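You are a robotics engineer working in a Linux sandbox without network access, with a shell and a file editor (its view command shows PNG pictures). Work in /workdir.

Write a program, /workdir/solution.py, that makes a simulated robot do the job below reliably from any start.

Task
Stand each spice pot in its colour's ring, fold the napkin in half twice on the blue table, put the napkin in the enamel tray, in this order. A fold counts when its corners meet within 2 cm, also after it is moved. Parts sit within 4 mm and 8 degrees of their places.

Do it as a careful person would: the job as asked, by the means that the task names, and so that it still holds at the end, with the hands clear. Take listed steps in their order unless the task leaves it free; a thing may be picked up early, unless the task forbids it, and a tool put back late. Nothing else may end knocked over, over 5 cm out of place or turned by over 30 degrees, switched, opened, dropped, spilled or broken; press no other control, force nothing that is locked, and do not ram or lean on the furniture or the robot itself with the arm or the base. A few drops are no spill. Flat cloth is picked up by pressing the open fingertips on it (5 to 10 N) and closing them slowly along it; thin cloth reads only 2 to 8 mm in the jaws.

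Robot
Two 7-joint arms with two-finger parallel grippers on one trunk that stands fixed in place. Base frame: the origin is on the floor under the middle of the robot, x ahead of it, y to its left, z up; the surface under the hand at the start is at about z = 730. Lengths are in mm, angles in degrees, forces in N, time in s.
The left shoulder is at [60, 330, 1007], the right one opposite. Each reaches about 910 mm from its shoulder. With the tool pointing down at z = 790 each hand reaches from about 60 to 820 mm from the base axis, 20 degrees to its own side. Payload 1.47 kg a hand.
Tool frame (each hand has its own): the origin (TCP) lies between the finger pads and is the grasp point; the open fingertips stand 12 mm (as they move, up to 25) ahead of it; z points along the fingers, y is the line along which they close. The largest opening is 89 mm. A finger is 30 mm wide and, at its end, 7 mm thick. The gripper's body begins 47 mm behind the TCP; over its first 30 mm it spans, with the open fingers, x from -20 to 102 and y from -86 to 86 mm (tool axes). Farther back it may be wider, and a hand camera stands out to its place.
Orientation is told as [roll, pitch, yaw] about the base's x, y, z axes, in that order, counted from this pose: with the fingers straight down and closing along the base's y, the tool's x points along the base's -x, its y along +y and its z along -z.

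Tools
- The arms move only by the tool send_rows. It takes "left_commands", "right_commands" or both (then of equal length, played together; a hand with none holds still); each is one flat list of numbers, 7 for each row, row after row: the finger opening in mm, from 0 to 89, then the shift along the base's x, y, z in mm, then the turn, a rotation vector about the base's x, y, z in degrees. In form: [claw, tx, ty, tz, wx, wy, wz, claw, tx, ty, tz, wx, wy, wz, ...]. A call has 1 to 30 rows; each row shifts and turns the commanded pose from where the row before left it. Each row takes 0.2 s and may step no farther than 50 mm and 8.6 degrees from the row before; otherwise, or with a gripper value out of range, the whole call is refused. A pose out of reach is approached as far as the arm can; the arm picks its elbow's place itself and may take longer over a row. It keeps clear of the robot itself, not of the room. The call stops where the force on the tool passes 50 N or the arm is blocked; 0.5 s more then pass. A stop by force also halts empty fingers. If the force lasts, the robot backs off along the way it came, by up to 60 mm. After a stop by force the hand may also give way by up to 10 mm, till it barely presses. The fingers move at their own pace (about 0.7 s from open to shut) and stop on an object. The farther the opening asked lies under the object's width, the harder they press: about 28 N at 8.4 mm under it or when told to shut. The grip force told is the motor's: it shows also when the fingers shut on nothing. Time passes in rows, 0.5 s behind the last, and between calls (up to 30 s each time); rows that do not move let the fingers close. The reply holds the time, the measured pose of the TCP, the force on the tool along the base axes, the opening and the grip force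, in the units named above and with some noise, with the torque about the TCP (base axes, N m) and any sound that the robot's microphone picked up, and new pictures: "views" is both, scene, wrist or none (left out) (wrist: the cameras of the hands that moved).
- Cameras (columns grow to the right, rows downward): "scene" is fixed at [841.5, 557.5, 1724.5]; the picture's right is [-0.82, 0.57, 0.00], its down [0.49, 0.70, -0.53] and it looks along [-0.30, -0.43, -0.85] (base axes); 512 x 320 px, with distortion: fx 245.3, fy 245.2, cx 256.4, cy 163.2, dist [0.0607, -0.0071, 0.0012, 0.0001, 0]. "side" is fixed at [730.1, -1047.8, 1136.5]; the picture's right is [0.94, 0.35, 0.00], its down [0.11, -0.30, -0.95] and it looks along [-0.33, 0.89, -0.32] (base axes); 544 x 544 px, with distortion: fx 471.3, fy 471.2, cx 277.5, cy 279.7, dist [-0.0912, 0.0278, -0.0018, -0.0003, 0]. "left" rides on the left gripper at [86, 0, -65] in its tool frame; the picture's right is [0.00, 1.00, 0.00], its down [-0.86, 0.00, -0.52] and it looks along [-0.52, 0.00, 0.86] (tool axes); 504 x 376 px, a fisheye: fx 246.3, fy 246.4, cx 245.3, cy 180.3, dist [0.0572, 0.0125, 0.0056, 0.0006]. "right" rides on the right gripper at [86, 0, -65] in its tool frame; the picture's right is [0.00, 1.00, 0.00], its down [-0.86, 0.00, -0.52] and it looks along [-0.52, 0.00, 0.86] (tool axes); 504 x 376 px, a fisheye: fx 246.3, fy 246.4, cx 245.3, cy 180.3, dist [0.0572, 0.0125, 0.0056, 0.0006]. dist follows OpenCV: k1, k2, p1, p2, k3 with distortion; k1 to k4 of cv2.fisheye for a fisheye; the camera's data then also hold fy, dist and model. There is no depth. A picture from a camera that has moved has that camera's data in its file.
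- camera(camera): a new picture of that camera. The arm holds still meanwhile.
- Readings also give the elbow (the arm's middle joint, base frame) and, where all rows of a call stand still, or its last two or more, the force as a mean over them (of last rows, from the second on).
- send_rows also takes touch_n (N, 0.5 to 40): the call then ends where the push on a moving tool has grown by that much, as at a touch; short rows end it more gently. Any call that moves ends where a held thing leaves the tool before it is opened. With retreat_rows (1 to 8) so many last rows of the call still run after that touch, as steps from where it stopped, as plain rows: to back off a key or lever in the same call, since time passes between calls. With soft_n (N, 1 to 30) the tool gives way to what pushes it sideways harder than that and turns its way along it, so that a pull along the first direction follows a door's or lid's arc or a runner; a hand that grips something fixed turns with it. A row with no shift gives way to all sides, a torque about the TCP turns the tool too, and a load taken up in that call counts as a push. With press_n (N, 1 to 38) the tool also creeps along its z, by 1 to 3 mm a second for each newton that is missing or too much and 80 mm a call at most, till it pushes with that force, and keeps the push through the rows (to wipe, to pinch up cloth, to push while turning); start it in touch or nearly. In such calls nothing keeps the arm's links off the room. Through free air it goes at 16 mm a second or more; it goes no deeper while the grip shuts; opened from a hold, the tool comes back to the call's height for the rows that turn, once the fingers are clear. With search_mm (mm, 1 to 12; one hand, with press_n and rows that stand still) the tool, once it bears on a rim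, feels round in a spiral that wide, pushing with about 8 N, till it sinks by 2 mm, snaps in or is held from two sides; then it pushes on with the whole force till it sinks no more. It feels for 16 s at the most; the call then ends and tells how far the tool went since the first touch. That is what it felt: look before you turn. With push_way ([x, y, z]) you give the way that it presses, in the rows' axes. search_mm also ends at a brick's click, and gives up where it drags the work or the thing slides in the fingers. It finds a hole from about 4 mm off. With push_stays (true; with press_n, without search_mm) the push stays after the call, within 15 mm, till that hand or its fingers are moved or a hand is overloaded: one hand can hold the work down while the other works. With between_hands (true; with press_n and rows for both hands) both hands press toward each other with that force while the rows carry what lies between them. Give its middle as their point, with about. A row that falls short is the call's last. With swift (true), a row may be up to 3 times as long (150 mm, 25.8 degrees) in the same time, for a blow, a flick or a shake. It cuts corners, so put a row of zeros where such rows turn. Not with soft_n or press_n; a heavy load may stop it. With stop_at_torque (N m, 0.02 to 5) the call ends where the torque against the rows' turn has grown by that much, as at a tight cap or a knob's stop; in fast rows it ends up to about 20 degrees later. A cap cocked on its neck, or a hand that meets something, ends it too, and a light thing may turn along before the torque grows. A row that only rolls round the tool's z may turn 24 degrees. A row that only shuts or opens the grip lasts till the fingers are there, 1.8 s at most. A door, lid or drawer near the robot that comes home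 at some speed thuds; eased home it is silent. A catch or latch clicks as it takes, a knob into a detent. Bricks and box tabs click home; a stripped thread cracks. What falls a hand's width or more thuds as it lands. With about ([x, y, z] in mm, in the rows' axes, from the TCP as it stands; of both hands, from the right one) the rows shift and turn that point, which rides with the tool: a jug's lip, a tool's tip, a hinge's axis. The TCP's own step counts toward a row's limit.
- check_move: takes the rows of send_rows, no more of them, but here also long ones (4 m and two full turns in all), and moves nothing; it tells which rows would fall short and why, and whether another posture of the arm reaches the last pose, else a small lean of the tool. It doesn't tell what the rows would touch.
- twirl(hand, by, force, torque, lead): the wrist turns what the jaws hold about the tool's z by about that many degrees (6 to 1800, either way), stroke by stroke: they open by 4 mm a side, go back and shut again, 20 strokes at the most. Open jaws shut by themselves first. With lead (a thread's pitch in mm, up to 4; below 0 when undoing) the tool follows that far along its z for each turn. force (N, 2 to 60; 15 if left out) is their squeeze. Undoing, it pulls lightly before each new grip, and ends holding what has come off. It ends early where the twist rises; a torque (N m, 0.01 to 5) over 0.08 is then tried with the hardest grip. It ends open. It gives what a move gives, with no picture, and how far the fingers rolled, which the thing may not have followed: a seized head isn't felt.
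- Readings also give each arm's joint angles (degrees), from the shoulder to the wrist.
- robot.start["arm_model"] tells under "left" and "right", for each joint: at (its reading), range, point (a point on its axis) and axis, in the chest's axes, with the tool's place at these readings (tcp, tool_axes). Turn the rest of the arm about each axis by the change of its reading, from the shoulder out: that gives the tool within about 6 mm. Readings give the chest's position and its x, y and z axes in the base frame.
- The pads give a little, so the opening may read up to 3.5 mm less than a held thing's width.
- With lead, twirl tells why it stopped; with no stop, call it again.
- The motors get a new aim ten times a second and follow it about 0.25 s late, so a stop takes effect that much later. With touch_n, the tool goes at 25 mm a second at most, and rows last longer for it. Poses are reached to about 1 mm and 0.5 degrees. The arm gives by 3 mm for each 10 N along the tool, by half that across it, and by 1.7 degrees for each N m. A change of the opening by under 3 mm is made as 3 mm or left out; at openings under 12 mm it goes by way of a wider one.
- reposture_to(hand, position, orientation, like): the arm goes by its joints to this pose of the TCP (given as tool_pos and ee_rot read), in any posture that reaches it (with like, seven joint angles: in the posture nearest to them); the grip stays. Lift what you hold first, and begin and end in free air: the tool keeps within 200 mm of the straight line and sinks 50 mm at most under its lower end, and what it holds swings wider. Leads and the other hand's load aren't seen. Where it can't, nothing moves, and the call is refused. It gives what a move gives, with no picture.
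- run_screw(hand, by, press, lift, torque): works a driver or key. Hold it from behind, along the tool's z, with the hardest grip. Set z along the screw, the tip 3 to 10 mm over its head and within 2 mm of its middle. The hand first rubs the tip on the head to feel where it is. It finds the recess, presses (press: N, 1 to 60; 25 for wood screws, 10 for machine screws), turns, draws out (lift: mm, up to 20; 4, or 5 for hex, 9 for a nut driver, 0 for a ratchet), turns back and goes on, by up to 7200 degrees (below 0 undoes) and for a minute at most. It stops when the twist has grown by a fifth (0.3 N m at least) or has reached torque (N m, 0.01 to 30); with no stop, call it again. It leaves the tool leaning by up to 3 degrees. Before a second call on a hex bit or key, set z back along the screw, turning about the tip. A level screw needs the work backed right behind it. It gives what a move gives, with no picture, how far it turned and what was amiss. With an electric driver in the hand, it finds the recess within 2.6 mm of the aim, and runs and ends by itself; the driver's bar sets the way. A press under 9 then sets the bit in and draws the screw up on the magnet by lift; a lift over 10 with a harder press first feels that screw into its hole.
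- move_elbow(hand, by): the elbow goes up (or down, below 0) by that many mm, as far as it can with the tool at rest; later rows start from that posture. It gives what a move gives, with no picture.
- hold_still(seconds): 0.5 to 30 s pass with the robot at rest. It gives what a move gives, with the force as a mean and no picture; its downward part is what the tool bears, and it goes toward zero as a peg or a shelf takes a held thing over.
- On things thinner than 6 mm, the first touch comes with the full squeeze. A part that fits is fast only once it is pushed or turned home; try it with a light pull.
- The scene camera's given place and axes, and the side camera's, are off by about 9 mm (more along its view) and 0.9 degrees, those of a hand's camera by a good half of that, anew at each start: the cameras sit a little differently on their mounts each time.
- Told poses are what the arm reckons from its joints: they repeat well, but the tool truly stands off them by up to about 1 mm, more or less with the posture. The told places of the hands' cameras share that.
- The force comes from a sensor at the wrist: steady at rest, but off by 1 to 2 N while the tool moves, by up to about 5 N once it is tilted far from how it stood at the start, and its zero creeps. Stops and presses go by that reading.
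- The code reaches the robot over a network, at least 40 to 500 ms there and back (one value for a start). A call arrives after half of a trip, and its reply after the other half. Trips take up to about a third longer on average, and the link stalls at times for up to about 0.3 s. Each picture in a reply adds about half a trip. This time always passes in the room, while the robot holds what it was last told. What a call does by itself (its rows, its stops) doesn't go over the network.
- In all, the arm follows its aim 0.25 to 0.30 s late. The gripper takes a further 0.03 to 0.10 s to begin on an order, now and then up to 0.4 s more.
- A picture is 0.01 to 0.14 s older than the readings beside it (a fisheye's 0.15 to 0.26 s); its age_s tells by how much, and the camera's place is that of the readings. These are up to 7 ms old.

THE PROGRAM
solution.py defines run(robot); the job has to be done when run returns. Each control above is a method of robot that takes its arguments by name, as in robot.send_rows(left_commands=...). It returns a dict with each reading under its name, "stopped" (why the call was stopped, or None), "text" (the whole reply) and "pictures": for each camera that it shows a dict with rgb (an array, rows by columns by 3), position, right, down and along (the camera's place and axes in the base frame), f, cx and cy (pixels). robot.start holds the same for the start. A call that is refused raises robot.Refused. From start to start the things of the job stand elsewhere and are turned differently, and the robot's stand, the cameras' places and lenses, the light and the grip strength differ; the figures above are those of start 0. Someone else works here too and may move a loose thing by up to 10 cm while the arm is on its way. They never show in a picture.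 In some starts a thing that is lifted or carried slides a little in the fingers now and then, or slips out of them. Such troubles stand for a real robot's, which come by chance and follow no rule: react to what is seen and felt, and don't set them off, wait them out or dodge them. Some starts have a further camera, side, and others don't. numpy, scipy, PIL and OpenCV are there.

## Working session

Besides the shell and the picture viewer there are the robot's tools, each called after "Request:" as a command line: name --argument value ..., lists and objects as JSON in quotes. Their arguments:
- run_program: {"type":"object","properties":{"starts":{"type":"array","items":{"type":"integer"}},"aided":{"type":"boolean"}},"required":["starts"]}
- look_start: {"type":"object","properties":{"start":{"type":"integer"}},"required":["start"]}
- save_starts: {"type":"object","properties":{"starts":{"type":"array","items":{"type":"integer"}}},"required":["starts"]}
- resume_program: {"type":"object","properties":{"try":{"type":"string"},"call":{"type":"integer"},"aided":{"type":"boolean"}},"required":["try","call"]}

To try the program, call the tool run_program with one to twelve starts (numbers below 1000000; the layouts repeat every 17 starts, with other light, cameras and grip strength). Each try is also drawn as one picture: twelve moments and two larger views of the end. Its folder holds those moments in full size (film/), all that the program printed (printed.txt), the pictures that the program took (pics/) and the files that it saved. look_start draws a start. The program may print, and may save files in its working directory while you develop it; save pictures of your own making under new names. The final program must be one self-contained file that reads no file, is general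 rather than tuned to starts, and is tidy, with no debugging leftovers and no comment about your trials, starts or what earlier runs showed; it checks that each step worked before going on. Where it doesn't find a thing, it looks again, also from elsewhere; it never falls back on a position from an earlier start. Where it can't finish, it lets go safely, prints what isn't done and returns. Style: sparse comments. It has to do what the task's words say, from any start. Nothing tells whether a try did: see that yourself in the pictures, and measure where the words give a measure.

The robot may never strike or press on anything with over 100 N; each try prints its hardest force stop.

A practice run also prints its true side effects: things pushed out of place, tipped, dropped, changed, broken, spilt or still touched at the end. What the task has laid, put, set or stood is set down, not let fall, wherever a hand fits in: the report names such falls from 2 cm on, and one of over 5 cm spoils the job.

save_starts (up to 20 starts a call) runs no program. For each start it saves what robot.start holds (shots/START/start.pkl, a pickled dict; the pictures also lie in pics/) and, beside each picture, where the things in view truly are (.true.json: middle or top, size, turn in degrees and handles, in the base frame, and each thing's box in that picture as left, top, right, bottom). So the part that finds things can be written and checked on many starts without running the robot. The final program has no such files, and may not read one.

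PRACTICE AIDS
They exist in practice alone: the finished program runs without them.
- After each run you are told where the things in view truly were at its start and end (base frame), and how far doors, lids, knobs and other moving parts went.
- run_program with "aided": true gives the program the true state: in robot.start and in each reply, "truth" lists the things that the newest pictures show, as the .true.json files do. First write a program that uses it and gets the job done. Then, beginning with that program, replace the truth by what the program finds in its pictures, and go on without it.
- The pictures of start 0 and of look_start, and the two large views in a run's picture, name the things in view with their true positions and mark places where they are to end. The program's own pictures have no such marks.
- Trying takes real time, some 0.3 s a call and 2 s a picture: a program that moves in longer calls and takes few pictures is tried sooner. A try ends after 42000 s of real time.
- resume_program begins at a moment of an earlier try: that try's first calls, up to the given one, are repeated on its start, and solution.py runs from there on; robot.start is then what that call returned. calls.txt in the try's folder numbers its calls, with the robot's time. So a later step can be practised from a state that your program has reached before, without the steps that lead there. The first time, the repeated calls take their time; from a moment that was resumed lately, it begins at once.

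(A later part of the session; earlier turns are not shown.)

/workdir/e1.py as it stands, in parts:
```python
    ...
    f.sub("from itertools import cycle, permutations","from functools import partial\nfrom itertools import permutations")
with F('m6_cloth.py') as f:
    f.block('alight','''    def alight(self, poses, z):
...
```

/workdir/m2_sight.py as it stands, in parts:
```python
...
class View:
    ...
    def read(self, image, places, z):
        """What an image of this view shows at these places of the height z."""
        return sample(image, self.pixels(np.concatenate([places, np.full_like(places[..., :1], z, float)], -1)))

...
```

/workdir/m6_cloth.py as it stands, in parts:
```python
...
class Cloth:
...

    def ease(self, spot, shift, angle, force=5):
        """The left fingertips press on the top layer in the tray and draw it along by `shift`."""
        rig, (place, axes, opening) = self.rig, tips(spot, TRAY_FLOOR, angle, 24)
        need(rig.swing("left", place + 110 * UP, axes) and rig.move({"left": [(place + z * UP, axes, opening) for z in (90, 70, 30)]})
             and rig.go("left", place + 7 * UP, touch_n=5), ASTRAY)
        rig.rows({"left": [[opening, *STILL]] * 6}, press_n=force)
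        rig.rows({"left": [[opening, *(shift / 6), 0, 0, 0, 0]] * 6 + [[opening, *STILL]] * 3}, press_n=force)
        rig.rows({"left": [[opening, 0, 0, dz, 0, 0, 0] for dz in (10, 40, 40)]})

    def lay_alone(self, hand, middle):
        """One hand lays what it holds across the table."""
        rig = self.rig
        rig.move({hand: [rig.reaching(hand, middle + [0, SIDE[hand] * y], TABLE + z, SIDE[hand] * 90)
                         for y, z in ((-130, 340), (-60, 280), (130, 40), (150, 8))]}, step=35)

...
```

```bash
cd /workdir; cat m7_job.py
```

```text
NEAR_LEFT, FAR_LEFT, FAR_RIGHT, NEAR_RIGHT = range(4)
MEET = 20 + 3  # the task's measure and the sight's own error
PATIENCE = 1100
SIGNS = np.array([[1, -1], [-1, -1], [-1, 1], [1, 1]])


class Linen:
    """Takes the napkin from the tray, spreads and folds it near the table's edge, and puts it back."""

    def __init__(self, rig, eyes, stand):
        self.rig, self.eyes, self.cloth, self.stand = rig, eyes, Cloth(rig), stand[:2]
        self.tray = self.home = None
        self.done, self.side, self.stroked = 0, -1, False

    def look(self, spot, distance=440):
        """A view of this spot; a near one is from straight above."""
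        self.rig.rest("right")
        self.rig.rise(["left"])
        if self.rig.claw["left"] != OPEN:
            self.rig.grip(["left"], OPEN)
        slant, tilt = (26, 0) if distance > 380 else (15, 15)
        return self.eyes.look("left", at(spot, TABLE), distance, -self.rig.bearing("left", spot), slant, tilt)

    def survey(self):
        """Finds the table's edges and the tray, and chooses where to work."""
        eyes = self.eyes
        for view in filter(None, (self.look(spot, 400) for spot in [(380, 50), (380, 420), (580, 300)])):
            eyes.chart(view)
        labels, _ = ndi.label(ndi.binary_opening(eyes.bare, iterations=2))
        top = eyes.places[labels == 1 + np.bincount(labels.ravel())[1:].argmax()]
        self.edge, self.left = np.sort(top[:, 0])[60] + 5, np.sort(top[:, 1])[-40] - 5
        clear = STAND + 35 + NAPKIN / 2
        if self.stand[1] + clear > 175:
            self.push_stand(40)
        middle = max(self.stand[1] + clear, min(35, self.left - 485))
        self.centre = np.array([max(250, self.edge + 25) + NAPKIN / 2, middle])
        self.see_tray(Tray([580, 290], -90))
        print("   ## plan", self.edge, self.left, self.centre)

    def push_stand(self, by):
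        """Makes room: eases the spice stand to the right with two fingertips."""
        rig, start = self.rig, self.stand + [0, STAND + 20]
        poses = [tips(start - [0, s], TABLE + z, 90, 50, 8, -90) for s, z in ((0, 130), (0, 30), (0, 4), (by + 9, 4), (by, 4), (by, 130))]
        if rig.swing("left", *poses[0][:2]) and rig.move({"left": poses[1:3]}, touch_n=4):
            rig.move({"left": poses[3:]}, step=8)
            self.stand = self.stand - [0, by]

    def see_tray(self, guess):
        for shift in ([0, 0], [-120, 0], [100, 100], [0, -180]):
            view = self.look(guess.centre + shift, 400)
            if found := view and find_tray(view, guess, 210):
                self.tray = found
                print("   ## tray", found.centre, found.angle)
                return view
        raise Trouble("the tray was not found")

    def take_tray(self):
        """The left hand takes the tray by a wall."""
        rig = self.rig
        for _ in range(5):
            guess = self.tray
            rig.rise(["left"])
            need(rig.swing("left", *guess.handle(RIM + 150)[:2]), "the hand could not get over the tray")
            self.tray = find_tray(self.eyes.view("left"), guess, 110)
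            if self.tray is None:
                self.see_tray(guess)
            elif norm(self.tray.centre - guess.centre) < 25:
                print("   ## tray", self.tray.centre, self.tray.angle)
                if rig.move({"left": [self.tray.handle(RIM + 46, 24)]}) and rig.move({"left": [self.tray.handle(RIM + 14)]}, touch_n=6):
                    rig.grip(["left"], 0)
                    if 1.5 < rig.gap("left") < 9:
                        return
                rig.grip(["left"], 24)
                rig.rise(["left"])
                rig.grip(["left"], OPEN)
        raise Trouble("the fingers did not get round the tray's wall")

    def slide_tray(self, end):
        """Slides the tray to `end`, turning it well clear of the table's edges; gives a view of it there."""
        rig = self.rig
        for _ in range(4):
            self.take_tray()
            self.home, tray = self.home or self.tray, self.tray
            path = [end]
            if abs(end.angle - tray.angle) > 25:
                x, y = (tray.centre + end.centre) / 2
                path.insert(0, Tray([max(x, self.edge + 180), min(y, self.left - 170)], (tray.angle + end.angle) / 2 - 10))
            rig.move({"left": [pose.handle(RIM + 14.5) for pose in path]}, step=20)
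            axes = rig.axes("left")
            angle = tray.angle + wrap(heading(axes[:, 0]) - 90 - tray.angle)
            rig.grip(["left"], 24)
            view = self.see_tray(Tray(rig.place("left")[:2] + TRAY * way(angle), angle))
            if norm(self.tray.centre - end.centre) < 12 and abs(self.tray.angle - end.angle) < 6:
                return view
        raise Trouble("the tray did not follow the hand")

    def on_table(self, places):
        return ((places[..., 0] > self.edge + 6) & (places[..., 1] < self.left - 6) & (self.tray.inset(places) < -3)
                & (np.linalg.norm(places - self.stand, axis=-1) > STAND + 8))

    def see_napkin(self, spot=None, distance=440):
        """The napkin as it lies on the table, or None."""
        spot = self.centre if spot is None else spot
        for _ in range(3):
            view = self.look(spot, distance)
            napkin = view and find_napkin(view, spot, 300, self.on_table)
            if not napkin or napkin.whole:
                break
            spot = napkin.middle
        print("   ## napkin", napkin and (round(napkin.area, 2), napkin.whole, napkin.corners().round().astype(int).tolist()))
        return napkin

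    def lift_out(self):
        """Brings the tray near, takes the napkin by its near corners and draws it out onto the table."""
        cloth = self.cloth
        view = self.slide_tray(Tray([self.edge + 140, min(max(385, self.centre[1] + 280), 430, self.left - 175)], -180))
        tray = self.tray
        napkin = find_napkin(view, tray.centre, 150, lambda places: tray.inset(places) > -5, TRAY_FLOOR + 2, 0.5)
        need(napkin, "the napkin was not found")
        axes = np.array([way(tray.angle), way(tray.angle - 90)])
        corners = [axes @ (napkin.extreme([1, SIDE[h]] @ axes) - tray.centre) for h in HANDS]
        print("   ## in tray", np.array(corners).round().tolist(), napkin.area)
        spots = [tray.centre + [min(u - 31, 77), SIDE[h] * np.clip(SIDE[h] * v - 14, 66, 92)] @ axes for h, (u, v) in zip(HANDS, corners)]
        cloth.pinch(spots, [-axes[0]] * 2, 42, TRAY_FLOOR + 1, lean=3, force=9)
        middle, span = cloth.middle(), cloth.span()
        cloth.carry([(middle, TABLE + 85, 90)], span, 45)
        cloth.carry([(middle + [20, -40], TABLE + 250, 90), (middle + [30, -140], TABLE + 330, 90)], span + 50 * (napkin.area > 0.33), 45)
        end = np.array([self.centre[0] + 145, max(min(self.centre[1], tray.centre[1] - TRAY - 175), self.stand[1] + STAND + 192)])
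        cloth.drop_edge(end, OUT, cloth.lay(end, OUT, 300))
        self.side = -1

    def best_edge(self, napkin, side):
        """The two corners to lift next, the left first: the napkin's own if they show, and rather those on this `side` along x."""
        choices = []
        for (score, left), (other, right) in permutations(napkin.points(), 2):
            skew, inward = abs(wrap(heading(left - right) - 90)), across(unit(right - left))
            inward *= np.sign(inward @ (napkin.middle - left))
            if skew < 60 and 150 < norm(left - right) < NAPKIN + 12:
                beyond = max(((left - napkin.outline) @ inward).max() - 25, 0)
                choices.append((score + other + 0.5 * (inward[0] * side < 0) - skew / 90 - beyond / 100, left, right, inward))
        need(choices, "no edge of the napkin could be taken")
        return max(choices, key=lambda choice: choice[0])[1:]

    def lay_again(self, napkin):
        """Lifts the napkin by one edge and lays it out."""
        cloth = self.cloth
        *corners, inward = self.best_edge(napkin, self.side)
        spots, closings = zip(*(napkin.hold(corner, inward) for corner in corners))
        print("   ## edge", np.array(corners).round().tolist(), np.array(spots).round().tolist(), [round(heading(c)) for c in closings])
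        cloth.pinch(spots, closings)
        side, angle, middle, span = -np.sign(inward[0]), heading(spots[0] - spots[1]), cloth.middle(), cloth.span() - 10
        end = self.centre + [130 if side > 0 else -117, 0]
        cloth.carry([(middle, TABLE + 50, angle), ((middle + end - [side * 309, 0]) / 2, TABLE + 200, (angle + 90) / 2)], span, 45)
        cloth.smooth_edge(end, side, cloth.lay(end, side * OUT, 294))
        self.side = -side

    def spread(self):
        """Leaves the napkin flat and square to the table, and the tray out of its way."""
        for _ in range(9):
            napkin, clear = self.see_napkin(), self.centre[1] + NAPKIN / 2 + TRAY + 45
            if not napkin:
                self.lift_out()
            elif self.tray.centre[1] < clear - 8:
                self.slide_tray(Tray([self.edge + 140, clear + 5], -180))
            elif napkin.flat() and np.abs(np.abs(napkin.corners() - self.centre) - NAPKIN / 2).max() < 45:
                return napkin
            else:
                self.lay_again(napkin)
        raise Trouble("the napkin could not be spread out")

    def inward(self, corners, k):
        """The two square ways into the napkin from corner k: along x, then along y."""
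        ahead = unit(corners[FAR_LEFT] + corners[FAR_RIGHT] - corners[NEAR_LEFT] - corners[NEAR_RIGHT])
        ahead = unit(ahead + across(unit(corners[NEAR_RIGHT] + corners[FAR_RIGHT] - corners[NEAR_LEFT] - corners[FAR_LEFT])))
        return np.array([ahead, across(ahead)]) * SIGNS[k][:, None]

    def see_hems(self, napkin):
        """Notes for each corner of the flat napkin how far from its two edges the first stripes lie."""
        corners, even, votes = napkin.corners(), NAPKIN % PITCH / 2, 0
        for k, corner in enumerate(corners):
            inward = self.inward(corners, k)
            hems = [d @ (napkin.stripes(corner + 42 * inward.sum(0), heading(d))[2] - corner) for d in inward]
            votes += SIGNS[k] * wrap(np.array(hems) - even, PITCH)
        print("   ## hems", votes / 4)
        self.hems = even + STRIPE / 2 * SIGNS * np.sign(votes)

    def parting(self, napkin, k, hems):
        return napkin.parting(self.inward(napkin.corners(), k), hems, 0 if self.stroked else 11)

    def see_lag(self, inward):
        """While the turned edge is held low: how far short of the corner ahead the left hand's corner would fall."""
        view, tip = self.eyes.view("left"), self.cloth.fingertips("left")
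        below = find_napkin(view, tip - 50 * inward[1], 65, lambda p: self.on_table(p) & ((tip - p) @ inward[1] > 10), least=50)
        above = find_napkin(view, tip + [-30, 100] @ inward, 110, lambda p: self.on_table(p) & ((p - tip) @ inward[1] > 10), TABLE + 7, least=500)
        if not (below and above):
            return [0, -22] - CREEP  # the fingers hide that corner
        corner, stripe = below.extreme(-inward.sum(0)), above.stripes(tip + [8, 30] @ inward, heading(inward[1]), 10)[2]
        short = inward @ (tip - corner) - [MARGIN, DEEP]
        rough = (short[1] + 2 * ((above.outline - corner) @ inward[1]).max() - NAPKIN - 26) / 2
        short[1] = rough + wrap(inward[1] @ (stripe - corner) - self.hems[NEAR_LEFT, 1] - rough, PITCH)
        print("   ## lag", corner, inward @ (tip - corner), short, round(rough))
        return short

    def slack(self, napkin):
        """How far each corner of the flat napkin must be drawn for it to lie square and without puckers."""
        corners, shifts = napkin.corners(), np.zeros((4, 2))
        ahead, left = axes = self.inward(corners, NEAR_RIGHT)
        places = corners @ left
        shifts[:, 1] = (places.max() + places.min()) / 2 - SIGNS[:, 1] * (NAPKIN / 2 + 1) - places
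        for side in ([NEAR_LEFT, FAR_LEFT], [NEAR_RIGHT, FAR_RIGHT]):
            middle = corners[side].mean(0) + 14 * SIGNS[side[0], 1] * left
            off = wrap(ahead @ (napkin.stripes(middle, heading(ahead))[2] - middle) + NAPKIN / 2 - self.hems[side[0], 0], PITCH)
            shifts[side, 0] = -SIGNS[side, 0] * np.clip(NAPKIN / 2 - 3 - np.abs((corners[side] - middle) @ ahead - off), 0, 20)
        return shifts @ axes

    def square_up(self, napkin):
        self.see_hems(napkin)
        for leeway in (8, 13):
            for ends in ([NEAR_LEFT, NEAR_RIGHT], [FAR_LEFT, FAR_RIGHT]):
                corners, shifts = napkin.corners(), self.slack(napkin)[ends]
                print("   ## shifts", shifts.round().astype(int).tolist())
                if np.abs(shifts).max() > leeway:
                    self.cloth.stretch(corners[ends], self.inward(corners, ends[0])[0], shifts)
                    napkin = self.see_napkin()
                    need(napkin and napkin.flat(), "the napkin does not lie flat")
        return napkin

    def fold_once(self):
        corners = self.square_up(self.spread()).corners()
        self.cloth.double([corners[:2].mean(0), corners[2:].mean(0)], self.centre - [140, 0], -OUT)
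        self.side, self.stroked = 1, False

    def see_half(self):
        napkin = self.see_napkin(self.centre - [55, 0], 360)
        print("   ## half", napkin and napkin.sides())
        self.insist(napkin and np.abs(napkin.sides() - [168, 340] * 2).max() < 20
                    and max(self.parting(napkin, k, self.hems[k])[0] for k in (FAR_LEFT, FAR_RIGHT)) < MEET,
                    "the first fold's corners do not meet")
        return napkin

    def insist(self, good, what):
        """Unless all is good, the folding begins anew."""
        self.done *= bool(good)
        need(good, what)

    def quartered(self, napkin, k):
        """Whether the napkin is folded twice with its corners together at the outline's corner k."""
        print("   ## quarter", napkin.sides())
        sides, hems = napkin.sides(), self.hems[NEAR_LEFT, ::1 if k == FAR_RIGHT else -1]
        overhang = max(sides[k] + 4 - NAPKIN / 2, 0)
        return 130 < sides.min() and sides.max() < 195 and np.hypot(self.parting(napkin, k, hems)[0], overhang) < MEET

    def edge_caught(self, inward):
        """Whether the table is bare beside the left fingers, where the edge lay."""
        view = self.eyes.view("left")
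        beside = view.read(view.tint, self.cloth.fingertips("left") + (grid(18, 1) + [14, 25]) @ inward, TABLE + 1)
        print("   ## beside", np.mean(beside[..., 0] - beside[..., 1] > 0.2))
        return np.mean(beside[..., 0] - beside[..., 1] > 0.2) < 0.04

    def fold_again(self):
        cloth, napkin = self.cloth, self.see_half()
        corners = napkin.corners()
        back, left = inward = self.inward(corners, FAR_RIGHT)
        cloth.scoop(corners[FAR_LEFT] + np.outer([0, 166], back), -left, partial(self.edge_caught, inward))
        span = cloth.raise_edge(heading(-back))
        landing, path = corners[FAR_RIGHT] + [MARGIN - 1 + span / 2, FLAP] @ inward, []
        for _ in range(4):
            arc = cloth.arc(landing, heading(-back) + LEAD)  # the stiff crease needs the longer way
            cloth.carry(path + arc, span)
            short = self.see_lag(inward) + CREEP
            if np.abs(short).max() < 4:
                break
            landing, path = landing - np.clip(0.85 * short, -25, 25) @ inward, arc[3::-1]
        cloth.sweep_edge(-left, span)
        napkin = self.uncurl(self.see_napkin(landing + 30 * left, 260))
        self.insist(napkin and self.quartered(napkin, FAR_RIGHT) and napkin.smooth(), "the second fold's corners do not meet")
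        self.tip = napkin.corners()[NEAR_LEFT]

    def uncurl(self, napkin):
        """Strokes the folded napkin's top corner out while it lies short or turned back."""
        for stroke, angle in ((self.cloth.unroll, 22), (self.cloth.brush, 18)):
            if not napkin or napkin.sides().max() > 200:
                break
            if napkin.smooth() and not self.parting(napkin, FAR_RIGHT, self.hems[NEAR_LEFT])[1]:
                break
            corners = napkin.corners()
            back, left = self.inward(corners, FAR_RIGHT)
            stroke(corners[FAR_RIGHT] + 8 * back, heading(-left) + angle)
            napkin, self.stroked = self.see_napkin(napkin.middle - 15 * back, 260), True
        return napkin

    def see_tip(self):
        """Notes where the folded napkin's closed corner is; gives the way it points."""
        view = self.look(self.tip, 400)
        napkin = view and find_napkin(view, self.tip, 270, lambda p: self.on_table(p) | (self.tray.inset(p) > -4), TABLE + 4, 0.5)
        need(napkin, "the napkin was not found")
        corners = napkin.corners()
        k = np.linalg.norm(corners - self.tip, axis=1).argmin()
        self.tip = corners[k]
        return heading(corners[k] - corners[k - 2])

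    def put_in(self):
        if self.tray.inset(self.tip) < 65 and (self.tip - self.tray.centre) @ way(COURSE) < 0:
            self.slide_tray(Tray(self.tip + 275 * way(COURSE), COURSE - 225))
        out = self.see_tip()
        try:
            self.cloth.drag_in(self.tip, out, self.tray)
        finally:
            if self.rig.place("left")[2] < RIM + 50:
                self.tip = self.cloth.fingertips("left") + 15 * way(COURSE)

    def set_down(self):
        """Leaves the hands empty and clear; a napkin that still hangs from one is laid on the table first."""
        rig = self.rig
        holders = [h for h in HANDS if self.cloth.holds([h]) and rig.place(h)[2] > TABLE + 130][:1]
        for hand in sorted(HANDS, key=lambda h: h in holders):
            if hand in holders:
                rig.rest(HANDS[hand == "left"])
                self.cloth.lay_alone(hand, self.centre)
            elif self.cloth.holds([hand]):
                rig.go(hand, at(rig.place(hand), min(rig.place(hand)[2], TABLE + 40)), touch_n=3)
            rig.grip([hand], max(rig.claw[hand], 35))
            rig.rise([hand])

    def check(self):
        self.see_tray(self.tray)
        view = self.look(self.tray.centre, 260)
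        napkin = view and find_napkin(view, self.tray.centre, 200, lambda places: self.tray.inset(places) > -60, TRAY_FLOOR + 4, 0.5)
        self.insist(napkin and self.tray.inset(napkin.outline).min() > -5, "the napkin does not lie within the tray")
        self.insist(self.quartered(napkin, NEAR_RIGHT), "the napkin's corners have drifted apart in the tray")

    def fold_and_put_away(self):
        self.survey()
        steps, end = [self.fold_once, self.fold_again, self.put_in, self.check], self.rig.state["t"] + PATIENCE
        while self.done < len(steps):
            try:
                steps[self.done]()
                self.done += 1
            except Trouble as trouble:
                print("Trouble:", trouble)
                self.set_down()
                need(self.rig.state["t"] < end, f"the napkin is not folded in the tray: {trouble}")

    def return_tray(self):
        if self.home:
            self.slide_tray(self.home)
```

```bash
cd /workdir; cat m4_spices.py
```

```text
GRIP = POT_HEIGHT - 10
SURVEY = [(430, -250), (700, -250), (700, -580), (400, -580), (430, 50), (700, 50)]


def footprint(spot, angle):
    """Where the fingers come down round a pot."""
    return spot + np.array([[x, y] for x in (-15, 0, 15) for y in (-36, -25, 25, 36)]) @ [way(angle), way(angle + 90)]


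class Spices:
    """The right hand stands the pots in their rings."""

    def __init__(self, rig, eyes):
        self.rig, self.eyes = rig, eyes
        self.stand, self.colours, self.filled, self.spots = None, None, set(), {}

    def sight_stand(self):
        for spot in SURVEY:
            view = self.eyes.look("right", at(spot, TABLE), 360)
            found = view and empty_stand(view)
            if found:
                self.stand, self.colours = found
                return
        raise Trouble("the spice stand was not found")

    def views_of_stand(self, hand, looks):
        views = filter(None, (self.eyes.look(hand, at(self.stand, RING_TOP), *look) for look in looks))
        return [(view, found[0]) for view in views if (found := empty_stand(view))]

    def calibrate(self):
        """Finds the stand, and from several views of it how the cameras truly sit on the hands."""
        rig, eyes = self.rig, self.eyes
        for _ in range(3):
            rig.rest("left")
            self.sight_stand()
            seen = self.views_of_stand("right", [(300, -50, 28), (190, -125, 17), (190, -35, 17), (190, 55, 17),
                                                 (210, 135, 17), (300, 40, 5)])
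            if len(seen) < 3:
                continue
            eyes.mount["right"], self.stand, misfit = calibrate(*zip(*seen))
            print("   ## cal", len(seen), eyes.mount["right"], self.stand, misfit)
            rig.rest("right")
            seen = self.views_of_stand("left", [(330, 0, 5), (260, 0, 25), (330, -70, 19), (330, 70, 19)])
            if misfit < 0.8 and seen:
                eyes.mount["left"], _, misfit = calibrate(*zip(*seen), fixed=self.stand)
                print("   ## cal", len(seen), eyes.mount["left"], misfit)
                if misfit < 1.5:
                    return rig.rest("left")
        raise Trouble("the cameras could not be checked against the spice stand")

    def track_stand(self, view, colour=None):
        """Notes the stand's pose; tells whether the view shows it."""
        pose = view and find_stand(view, self.colours, self.filled)
        if pose is not None:
            weights = [(c not in self.filled) * (1 + (c == colour)) for c in self.colours]
            self.stand = settle_stand(view, pose, np.array(weights))
        print("   ## stand", self.stand, pose)
        return pose is not None

    def seek_stand(self):
        need(any(self.track_stand(self.eyes.look("right", at(spot, TABLE), 330)) for spot in [self.stand, *SURVEY]),
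             "the spice stand was not found again")

    def ring(self, colour):
        return rings_at(self.stand)[self.colours.index(colour)]

    def loose(self, spot):
        return norm(spot - self.stand[:2]) > STAND + 8 and self.eyes.room(spot, small=90) > 0

    def survey(self):
        """Views of the whole of the right hand's part of the table."""
        views = list(filter(None, (self.eyes.look("right", at(spot, TABLE), 360) for spot in SURVEY)))
        for view in views:
            self.eyes.chart(view)
        return views

    def approach(self, colour, blocked):
        """The heading and lean of the hand that leave its fingers most room round this pot."""
        spot, out = self.spots[colour], self.rig.bearing("right", self.spots[colour])
        choices = []
        for angle in out + np.arange(-90, 91, 15):
            room = min(self.room(footprint(spot, angle), colour), 18) - 30 * any(abs(wrap(angle - a, 180)) < 35 for a in blocked)
            choices += [(abs(angle - out) / 30 + lean / 3 - room, angle, lean) for lean in (0, 10, 20, 30, 40)]
        for _, angle, lean in sorted(choices):
            if self.rig.flies("right", at(spot, TABLE + GRIP), facing(angle, lean)):
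                return angle, lean
        raise Trouble(f"the {colour} pot is out of reach")

    def others(self, colour):
        spots = {**self.spots, **{c: self.ring(c) for c in self.filled}}
        return {c: spot for c, spot in spots.items() if c != colour}

    def clearance(self, places, colour):
        """How far these places are from the other pots."""
        return min([np.linalg.norm(places - spot, axis=-1).min() - POT_RADIUS for spot in self.others(colour).values()], default=100)

    def room(self, places, colour):
        """How far these places are from the other pots and from all large things."""
        return min(self.eyes.room(places, small=70).min(), self.clearance(places, colour))

    def holds(self):
        return 25 < self.rig.gap("right") < 33

    def let_go(self, opening=40):
        self.rig.grip(["right"], opening)
        self.rig.rise(["right"], HIGH)
        self.rig.grip(["right"], OPEN)

    def descend(self, place):
        """The open hand feels its way down; tells whether it got there or nearly."""
        rig = self.rig
        return rig.go("right", place, touch_n=4) or (rig.place("right")[2] < place[2] + 8 and rig.go("right", rig.place("right") + 2 * UP))

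    def grasp(self):
        self.rig.grip(["right"], 20)
        return self.holds()

    def lift(self, colour):
        self.filled.discard(colour)
        need(self.rig.rise(["right"], HIGH) and self.holds(), f"the {colour} pot slipped from the fingers")
        self.spots.pop(colour, None)

    def take(self, colour):
        """Picks the upright pot up; gives the hand's lean."""
        rig, blocked = self.rig, []
        for leeway in (5.5, 7.5, 8.5, 8.5):
            angle, lean = self.approach(colour, blocked)
            guess, axes = self.spots[colour], facing(angle, lean)
            need(rig.fly("right", at(guess - 30 * way(angle), TABLE + 130), axes), f"the hand could not get over the {colour} pot")
            view = self.eyes.view("right")
            score, centre = find_pot(view, colour, self.loose)
            print("   ## pot", colour, round(score, 2), centre, round(find_pot(view, colour, self.loose, lying=True)[0], 2), angle, lean)
            need(score > max(0.45, find_pot(view, colour, self.loose, lying=True)[0]), f"the {colour} pot does not stand there")
            self.spots[colour] = spot = settle_pot(view, centre, UP)[:2]
            if norm(spot - guess) > 12:
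                continue
            rig.move({"right": [(at(spot, TABLE + z), axes, 48) for z in (115, 90)]})
            if self.descend(at(spot, TABLE + GRIP)):
                score, centre = match_pot(self.eyes.view("right"), colour, at(spot, TABLE + POT_HEIGHT / 2), UP, 10)
                print("   ## between", round(score, 2), round(norm(centre[:2] - spot), 1))
                if score > 0.12 and norm(centre[:2] - spot) < leeway and self.grasp():
                    self.lift(colour)
                    return lean
            blocked.append(angle)
            self.let_go(48)
        raise Trouble(f"the {colour} pot could not be picked up")

    def carry(self, place, angle, lean):
        """Takes the held pot over `place`, the wrist turning through its middle."""
        rig, here = self.rig, self.rig.place("right")
        middle = (here[:2] + place[:2]) / 2
        twists = [wrap(a - rig.bearing("right", p)) for a, p in ((heading(rig.axes("right")[:, 0]), here), (angle, place))]
        moved = rig.move({"right": [(at(middle, HIGH), facing(rig.bearing("right", middle) + np.mean(twists), lean)),
                                    (at(place, HIGH), facing(angle, lean))]}, step=30)
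        need(moved and self.holds(), "a pot was lost on its way")

    def lower(self, place):
        """Lowers the held pot till it bears; tells how far above `place` the hand then is."""
        rig = self.rig
        rig.go("right", place + 80 * UP, step=25)
        rig.go("right", place - 7 * UP, touch_n=3)
        need(self.holds(), "a pot slipped from the fingers")
        return rig.place("right")[2] - place[2]

    def missing(self, colours):
        """Those of these pots that no view shows in their rings."""
        for twist in (0, -70, 70):
            if colours and twist < 0:
                self.seek_stand()
            if view := colours and self.eyes.look("right", at(self.stand, RING_TOP), 230, twist):
                colours = {colour for colour in colours if not capped(view, colour, self.ring(colour))}
        return colours

    def put(self, colour, lean):
        rig = self.rig
        for _ in range(4):
            ring, out = self.ring(colour), rig.bearing("right", self.stand)
            angle = out + wrap(heading(ring - self.stand[:2]) + 90 - out, 180) * (colour != self.colours[0])
            self.carry(ring - (55 - lean) * way(angle), angle, lean)
            if not self.track_stand(self.eyes.view("right"), colour):
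                self.seek_stand()
            elif norm(self.ring(colour) - ring) < 10:
                early = self.lower(at(self.ring(colour), SEAT + GRIP))
                print("   ## depth", early)
                if early > 4:
                    self.wiggle()
                    print("   ## wiggled", rig.place("right")[2] - SEAT - GRIP)
                if early > -5:
                    self.let_go()
                    return need(capped(self.eyes.view("right"), colour, self.ring(colour)), f"the {colour} pot does not show in its ring")
                rig.rise(["right"], HIGH)
        raise Trouble(f"the {colour} pot did not go into its ring")

    def wiggle(self):
        """The pot bears early: on the rim, or on the floor because it has slid in the fingers. This seats it either way."""
        loop = np.vstack([[0, 0], 1.8 * circle(8), [1.8, 0], [0, 0]])
        rows = [[20, *step, 0, 0, 0, 0] for step in np.diff(loop, axis=0)]
        self.rig.rows({"right": rows + [[20, *STILL]] * 8}, press_n=6, push_way=[0, 0, -1])

    def hints(self, colour):
        """Places where a strayed pot may be, the likeliest first."""
        if colour in self.spots:
            yield self.spots.pop(colour)
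        fits, tried = [find_pot(view, colour, self.loose, lying) for view in self.survey() for lying in (False, True)], []
        for score, centre in sorted(fits, key=lambda fit: -fit[0]):
            if score > 0.3 and all(norm(centre[:2] - spot) > 60 for spot in tried):
                tried.append(centre[:2])
                yield centre[:2]
        self.seek_stand()
        yield self.stand[:2]

    def locate(self, colour):
        """The middle and axis of a pot that may lie anyhow."""
        best = (0,)
        for hint in self.hints(colour):
            views = list(filter(None, (self.eyes.look("right", at(hint, TABLE + 20), 220, twist, 26) for twist in (-70, 70))))
            spots = [s for view in views[:1] for s in pot_spots(view, colour, TABLE + 35) if norm(s - hint) < 110]
            best = max([best, *(fit_pot(views, colour, spot, self.stand[:2]) for spot in spots[:4])], key=lambda fit: fit[0])
            print("   ## located", colour, best, len(views))
            if best[0] > 0.6:
                break
        need(best[0] > 0.45, f"the {colour} pot was not found")
        return best[1:]

    def elbow_room(self, spot, angle, colour):
        """The room for standing up a pot that lies here along `angle`; none where the wrist could not do it."""
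        out = spot - self.rig.arm["right"].shoulder[:2]
        if not 340 < norm(out) < 580 or abs(wrap(angle - heading(out) - 90, 180)) > 22:
            return 0
        return min(self.room(spot + np.arange(-100, 101, 25)[:, None] * way(angle), colour), 100)

    def bench(self, colour):
        """A free place and heading for a pot to lie."""
        shoulder = self.rig.arm["right"].shoulder[:2]
        choices = [(shoulder + radius * way(out), out + 90 + twist) for radius in (470, 420, 520, 380, 550)
                   for out in range(-40, 76, 5) for twist in (0, -12, 12)]
        return max(choices, key=lambda choice: self.elbow_room(*choice, colour))

    def shift(self, colour, centre, axis):
        """Takes a pot as it lies and sets it down at a free place: upright if it nearly is, else flat. Tells whether it could."""
        rig, rise = self.rig, np.degrees(np.arcsin(axis[2]))
        hold = centre + axis * 18 * axis[2]
        choices = sorted((abs(roll) + lean, sign, lean, roll) for sign in (1, -1) for lean in (0, 10, 20, 30, 40)
                         for roll in (0, 10, -10, 20, -20))
        for _, sign, lean, roll in choices:
            axes, last = turn(roll * axis) @ facing(heading(sign * axis), lean), lean + sign * (90 * (rise > 50) - rise)
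            place = hold - axes[:, 2] * (13 + abs(roll) / 3 + lean / 6) * norm(axis[:2])
            if -12 < last < 55 and rig.flies("right", place, axes):
                break
        else:
            raise Trouble(f"the {colour} pot lies out of reach")
        need(rig.fly("right", place + 85 * UP, axes), f"the hand could not get over the {colour} pot")
        opening = 39 if colour in self.filled else 44
        rig.go("right", place + 60 * UP, opening=opening)
        if not (self.descend(place) and self.grasp()):
            self.let_go(70 if rig.place("right")[2] < TABLE + 58 else opening)  # opening wide rolls a lying neighbour away
            return False
        offset = (centre - rig.place("right")) @ axes
        self.lift(colour)
        spot, angle = self.bench(colour)
        twist = wrap(heading(sign * axis) - rig.bearing("right", centre))
        angle = rig.bearing("right", spot) if rise > 50 else angle - 180 * (twist < 0)
        place = at(spot, TABLE + (POT_HEIGHT / 2 if rise > 50 else POT_RADIUS)) - facing(angle, last) @ offset
        self.carry(place, angle, last)
        self.lower(place)
        self.let_go()
        self.spots[colour] = spot
        return True

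    def make_way(self, colour):
        """Takes away one of the pots that hem a strayed one in; tells whether it could."""
        for distance, other, spot in sorted((norm(s - self.spots[colour]), c, s) for c, s in self.others(colour).items()):
            angle = max(range(0, 180, 10), key=lambda a: self.clearance(footprint(spot, a), other))
            centre = at(spot, (SEAT if other in self.filled else TABLE) + POT_HEIGHT / 2)
            if distance < 62 and self.shift(other, centre, -facing(angle, 0.1)[:, 2]):
                return True
        return False

    def draw_out(self, colour, axis):
        """Takes a lying pot by its ends and draws it away from what it lies against; tells whether it could."""
        rig, spot, out = self.rig, self.spots[colour], self.rig.bearing("right", self.spots[colour])
        free = max((sign * across(unit(axis[:2])) for sign in (1, -1)), key=lambda side: self.room(spot + np.outer([35, 50], side), colour))
        place, axes, opening = tips(spot + 9 * free, TABLE + 9, out + wrap(heading(free) - out, 180), POT_HEIGHT + 16)
        held = rig.fly("right", place + 85 * UP, axes) and rig.go("right", place + 60 * UP, opening=opening) and self.descend(place)
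        if held:
            rig.grip(["right"], POT_HEIGHT - 6)
            rig.go("right", rig.place("right") + at(35 * free, 1), touch_n=8)
            self.spots[colour] = spot + 35 * free
        self.let_go(opening)
        return held

    def stand_up(self, colour, centre, axis):
        """Takes a lying pot by its cap end and rolls it upright."""
        rig, ends = self.rig, []
        for end in (at(unit(axis[:2]), 0), -at(unit(axis[:2]), 0)):
            need(rig.fly("right", at(centre + 45 * end, TABLE + 85), facing(heading(end))), f"the hand could not get over the {colour} pot")
            view = self.eyes.view("right")
            score, seen = match_pot(view, colour, at(centre, TABLE + POT_RADIUS), end, 10)
            need(score > 0.3, f"the {colour} pot has rolled away")
            seen = settle_pot(view, seen, end)
            ends.append((holes(view, seen, end), heading(end), seen))
        print("   ## ends", ends)
        _, angle, _ = max(ends)
        hold = (ends[0][2] + ends[1][2])[:2] / 2 + 16 * way(angle)

        def pose(z, lean, opening=None):
            return at(hold, TABLE + z) - 17.5 * facing(angle, lean)[:, 2], facing(angle, lean), opening

        need(rig.fly("right", *pose(75, -20)[:2]) and rig.move({"right": [pose(55, -20, 46)]}), f"the hand could not get over the {colour} pot")
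        rig.move({"right": [pose(POT_RADIUS, -20)]}, touch_n=4)
        rig.grip(["right"], 20)
        rolled = self.holds() and rig.move({"right": [pose(40, -20), pose(58, 10), pose(60, 40), pose(58, 70)]}, step=12)
        rig.move({"right": [(rig.place("right") - (21 if rolled else 3) * UP,)]}, touch_n=3)
        rig.grip(["right"], 50)
        rig.move({"right": [(rig.place("right") + 50 * UP,), (at(hold, HIGH), facing(angle, 30)), (at(hold, HIGH), facing(angle), OPEN)]}, step=25)
        self.spots[colour] = hold

    def recover(self, colour):
        """Finds a strayed pot and leaves it upright on the table; tells whether it stands in its ring after all."""
        if colour not in self.spots and not self.missing({colour}):
            return True
        for _ in range(9):
            centre, axis = self.locate(colour)
            self.spots[colour], height = centre[:2], centre[2] - TABLE
            if axis[2] > 0.93 and norm(centre[:2] - self.ring(colour)) < 6 and height < 47:
                return True
            if axis[2] > 0.93 and self.loose(centre[:2]) and height < 35:
                return False
            if axis[2] < 0.25 and height < 22 and self.elbow_room(centre[:2], heading(axis), colour) > 55:
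                self.stand_up(colour, centre, axis)
            elif not (self.shift(colour, centre, axis) or self.make_way(colour)):
                need(axis[2] < 0.25 and height < 22 and self.draw_out(colour, axis), f"the fingers did not get round the {colour} pot")
        raise Trouble(f"the {colour} pot could not be stood up")

    def unload(self, colour):
        """Leaves the hand empty and high."""
        if self.holds():
            self.rig.rise(["right"], HIGH)
            self.rig.go("right", at(self.bench(colour)[0], HIGH), step=30)
            self.rig.go("right", at(self.rig.place("right"), TABLE + 20), touch_n=3)
        self.let_go(max(self.rig.claw["right"], 40))

    def fill(self):
        tries = dict.fromkeys([self.colours[0], *COLOURS], 0)
        while todo := [c for c in tries if c not in self.filled and tries[c] < 6]:
            colour = min(todo, key=lambda c: max(tries[c], 2))
            print("   ## ---", colour)
            tries[colour] += 1
            try:
                if not ((tries[colour] > 1 or colour not in self.spots) and self.recover(colour)):
                    self.put(colour, self.take(colour))
                self.filled.add(colour)
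                self.spots.pop(colour, None)
            except Trouble as trouble:
                print("Trouble:", trouble)
                self.unload(colour)

    def stand_pots(self):
        views = self.survey()
        for colour in COLOURS:
            score, centre = max((find_pot(view, colour, self.loose) for view in views), key=lambda fit: fit[0])
            if score > 0.3:
                self.spots[colour] = centre[:2]
        self.fill()
        self.check()

    def check(self):
        self.rig.rest("left")
        for rounds_left in (2, 1, 0):
            gone = self.missing(set(self.filled))
            self.filled -= gone
            if not (gone and rounds_left):
                break
            self.fill()
        need(len(self.filled) == len(COLOURS), "pots not in their rings: " + ", ".join(c for c in COLOURS if c not in self.filled))
```

```bash
cd /workdir; python3 - <<'E'
import re
s=open('m6_cloth.py').read()
a=s.index('    def ease(self'); b=s.index('    def lay_alone')
open('m6_cloth.py','w').write(s[:a]+s[b:])
E
cat build.py; python3 build.py; wc -l solution.py; grep -n '##' solution.py; python3 -m pyflakes solution.py 2>/dev/null; python3 -c "import solution"; cp solution.py sol_172.py; mkdir -p bak172; cp m[0-9]_*.py bak172/; cat d170.py; sed -n 1,60p solution.py
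```

```text
import glob,re
parts=[re.sub(r'^ *print\("   ## .*\n','',open(f).read(),flags=re.M).strip('\n') for f in sorted(glob.glob('m[0-9]_*.py'))]
open('solution.py','w').write('\n\n\n'.join(parts)+'\n')
1703 solution.py
from d169 import frame,np
D={2036:([522,295],-89,[[595,222],[587,219],[610,224],[610,230]]),
2037:([692,185],-98,[[764,99],[756,93],[752,92],[755,97]]),
2038:([637,306],-99,[[712,232],[704,226],[718,229],[723,231]]),
2039:([530,280],-88,[[583,194],[572,181],[589,179],[598,180]]),
2040:([672,317],-67,[[765,262],[759,261],[762,254],[761,266]]),
2041:([484,247],-69,[[573,207],[573,192],[583,196],[588,202]]),
2042:([524,129],-102,[[592,37],[587,32],[582,28],[586,38]]),
2043:([632,366],-54,[[733,331],[726,322],[732,330],[733,339]]),
2044:([491,371],-86,[[573,303],[564,297],[570,300],[571,305]]),
2045:([678,413],-65,[[785,389],[779,374],[782,377],[779,384]]),
2046:([566,313],-121,[[589,211],[585,209],[587,202],[595,203]]),
2047:([681,400],-87,[[780,343],[770,332],[773,335],[771,342]])}
if __name__=='__main__':
    A=[]
    for k,(c,a,P) in D.items():
        Q,off=frame(c,a,P); A.append(Q); print(k,Q.round().astype(int).tolist(),round(off),round(max(np.linalg.norm(p-q) for p in Q for q in Q),1))
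    print(np.mean(A,0).round(1).tolist(),np.std(A,0).round(1).tolist())
from functools import partial
from itertools import permutations

import numpy as np
import cv2
from scipy import ndimage as ndi
from scipy.optimize import least_squares, linear_sum_assignment
from scipy.spatial.transform import Rotation

HANDS = ("left", "right")
SIDE = {"left": 1, "right": -1}
DOWN = np.diag([-1.0, 1.0, -1.0])
UP = np.array([0.0, 0.0, 1.0])
STILL = [0] * 6
OPEN = 88
TABLE = 730
HIGH = TABLE + 160


class Trouble(Exception):
    pass


def norm(v):
    return float(np.linalg.norm(v))


def unit(v):
    return np.asarray(v, float) / (norm(v) + 1e-9)


def heading(v):
    return float(np.degrees(np.arctan2(v[1], v[0])))


def way(angle):
    return np.array([np.cos(np.radians(angle)), np.sin(np.radians(angle))])


def across(v):
    return np.array([-v[1], v[0]])


def wrap(angle, period=360):
    return (angle + period / 2) % period - period / 2


def at(xy, z):
    return np.array([xy[0], xy[1], z], float)


def turn(vector):
    return Rotation.from_rotvec(vector, degrees=True).as_matrix()


def facing(angle, lean=0.0, toward=None):
    """Tool pointing down, its camera on the side `angle`, its fingertips leaning out `toward`."""
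    toward = angle if toward is None else toward
    return turn(-lean * at(across(way(toward)), 0)) @ turn((angle + 180) * UP) @ DOWN
```

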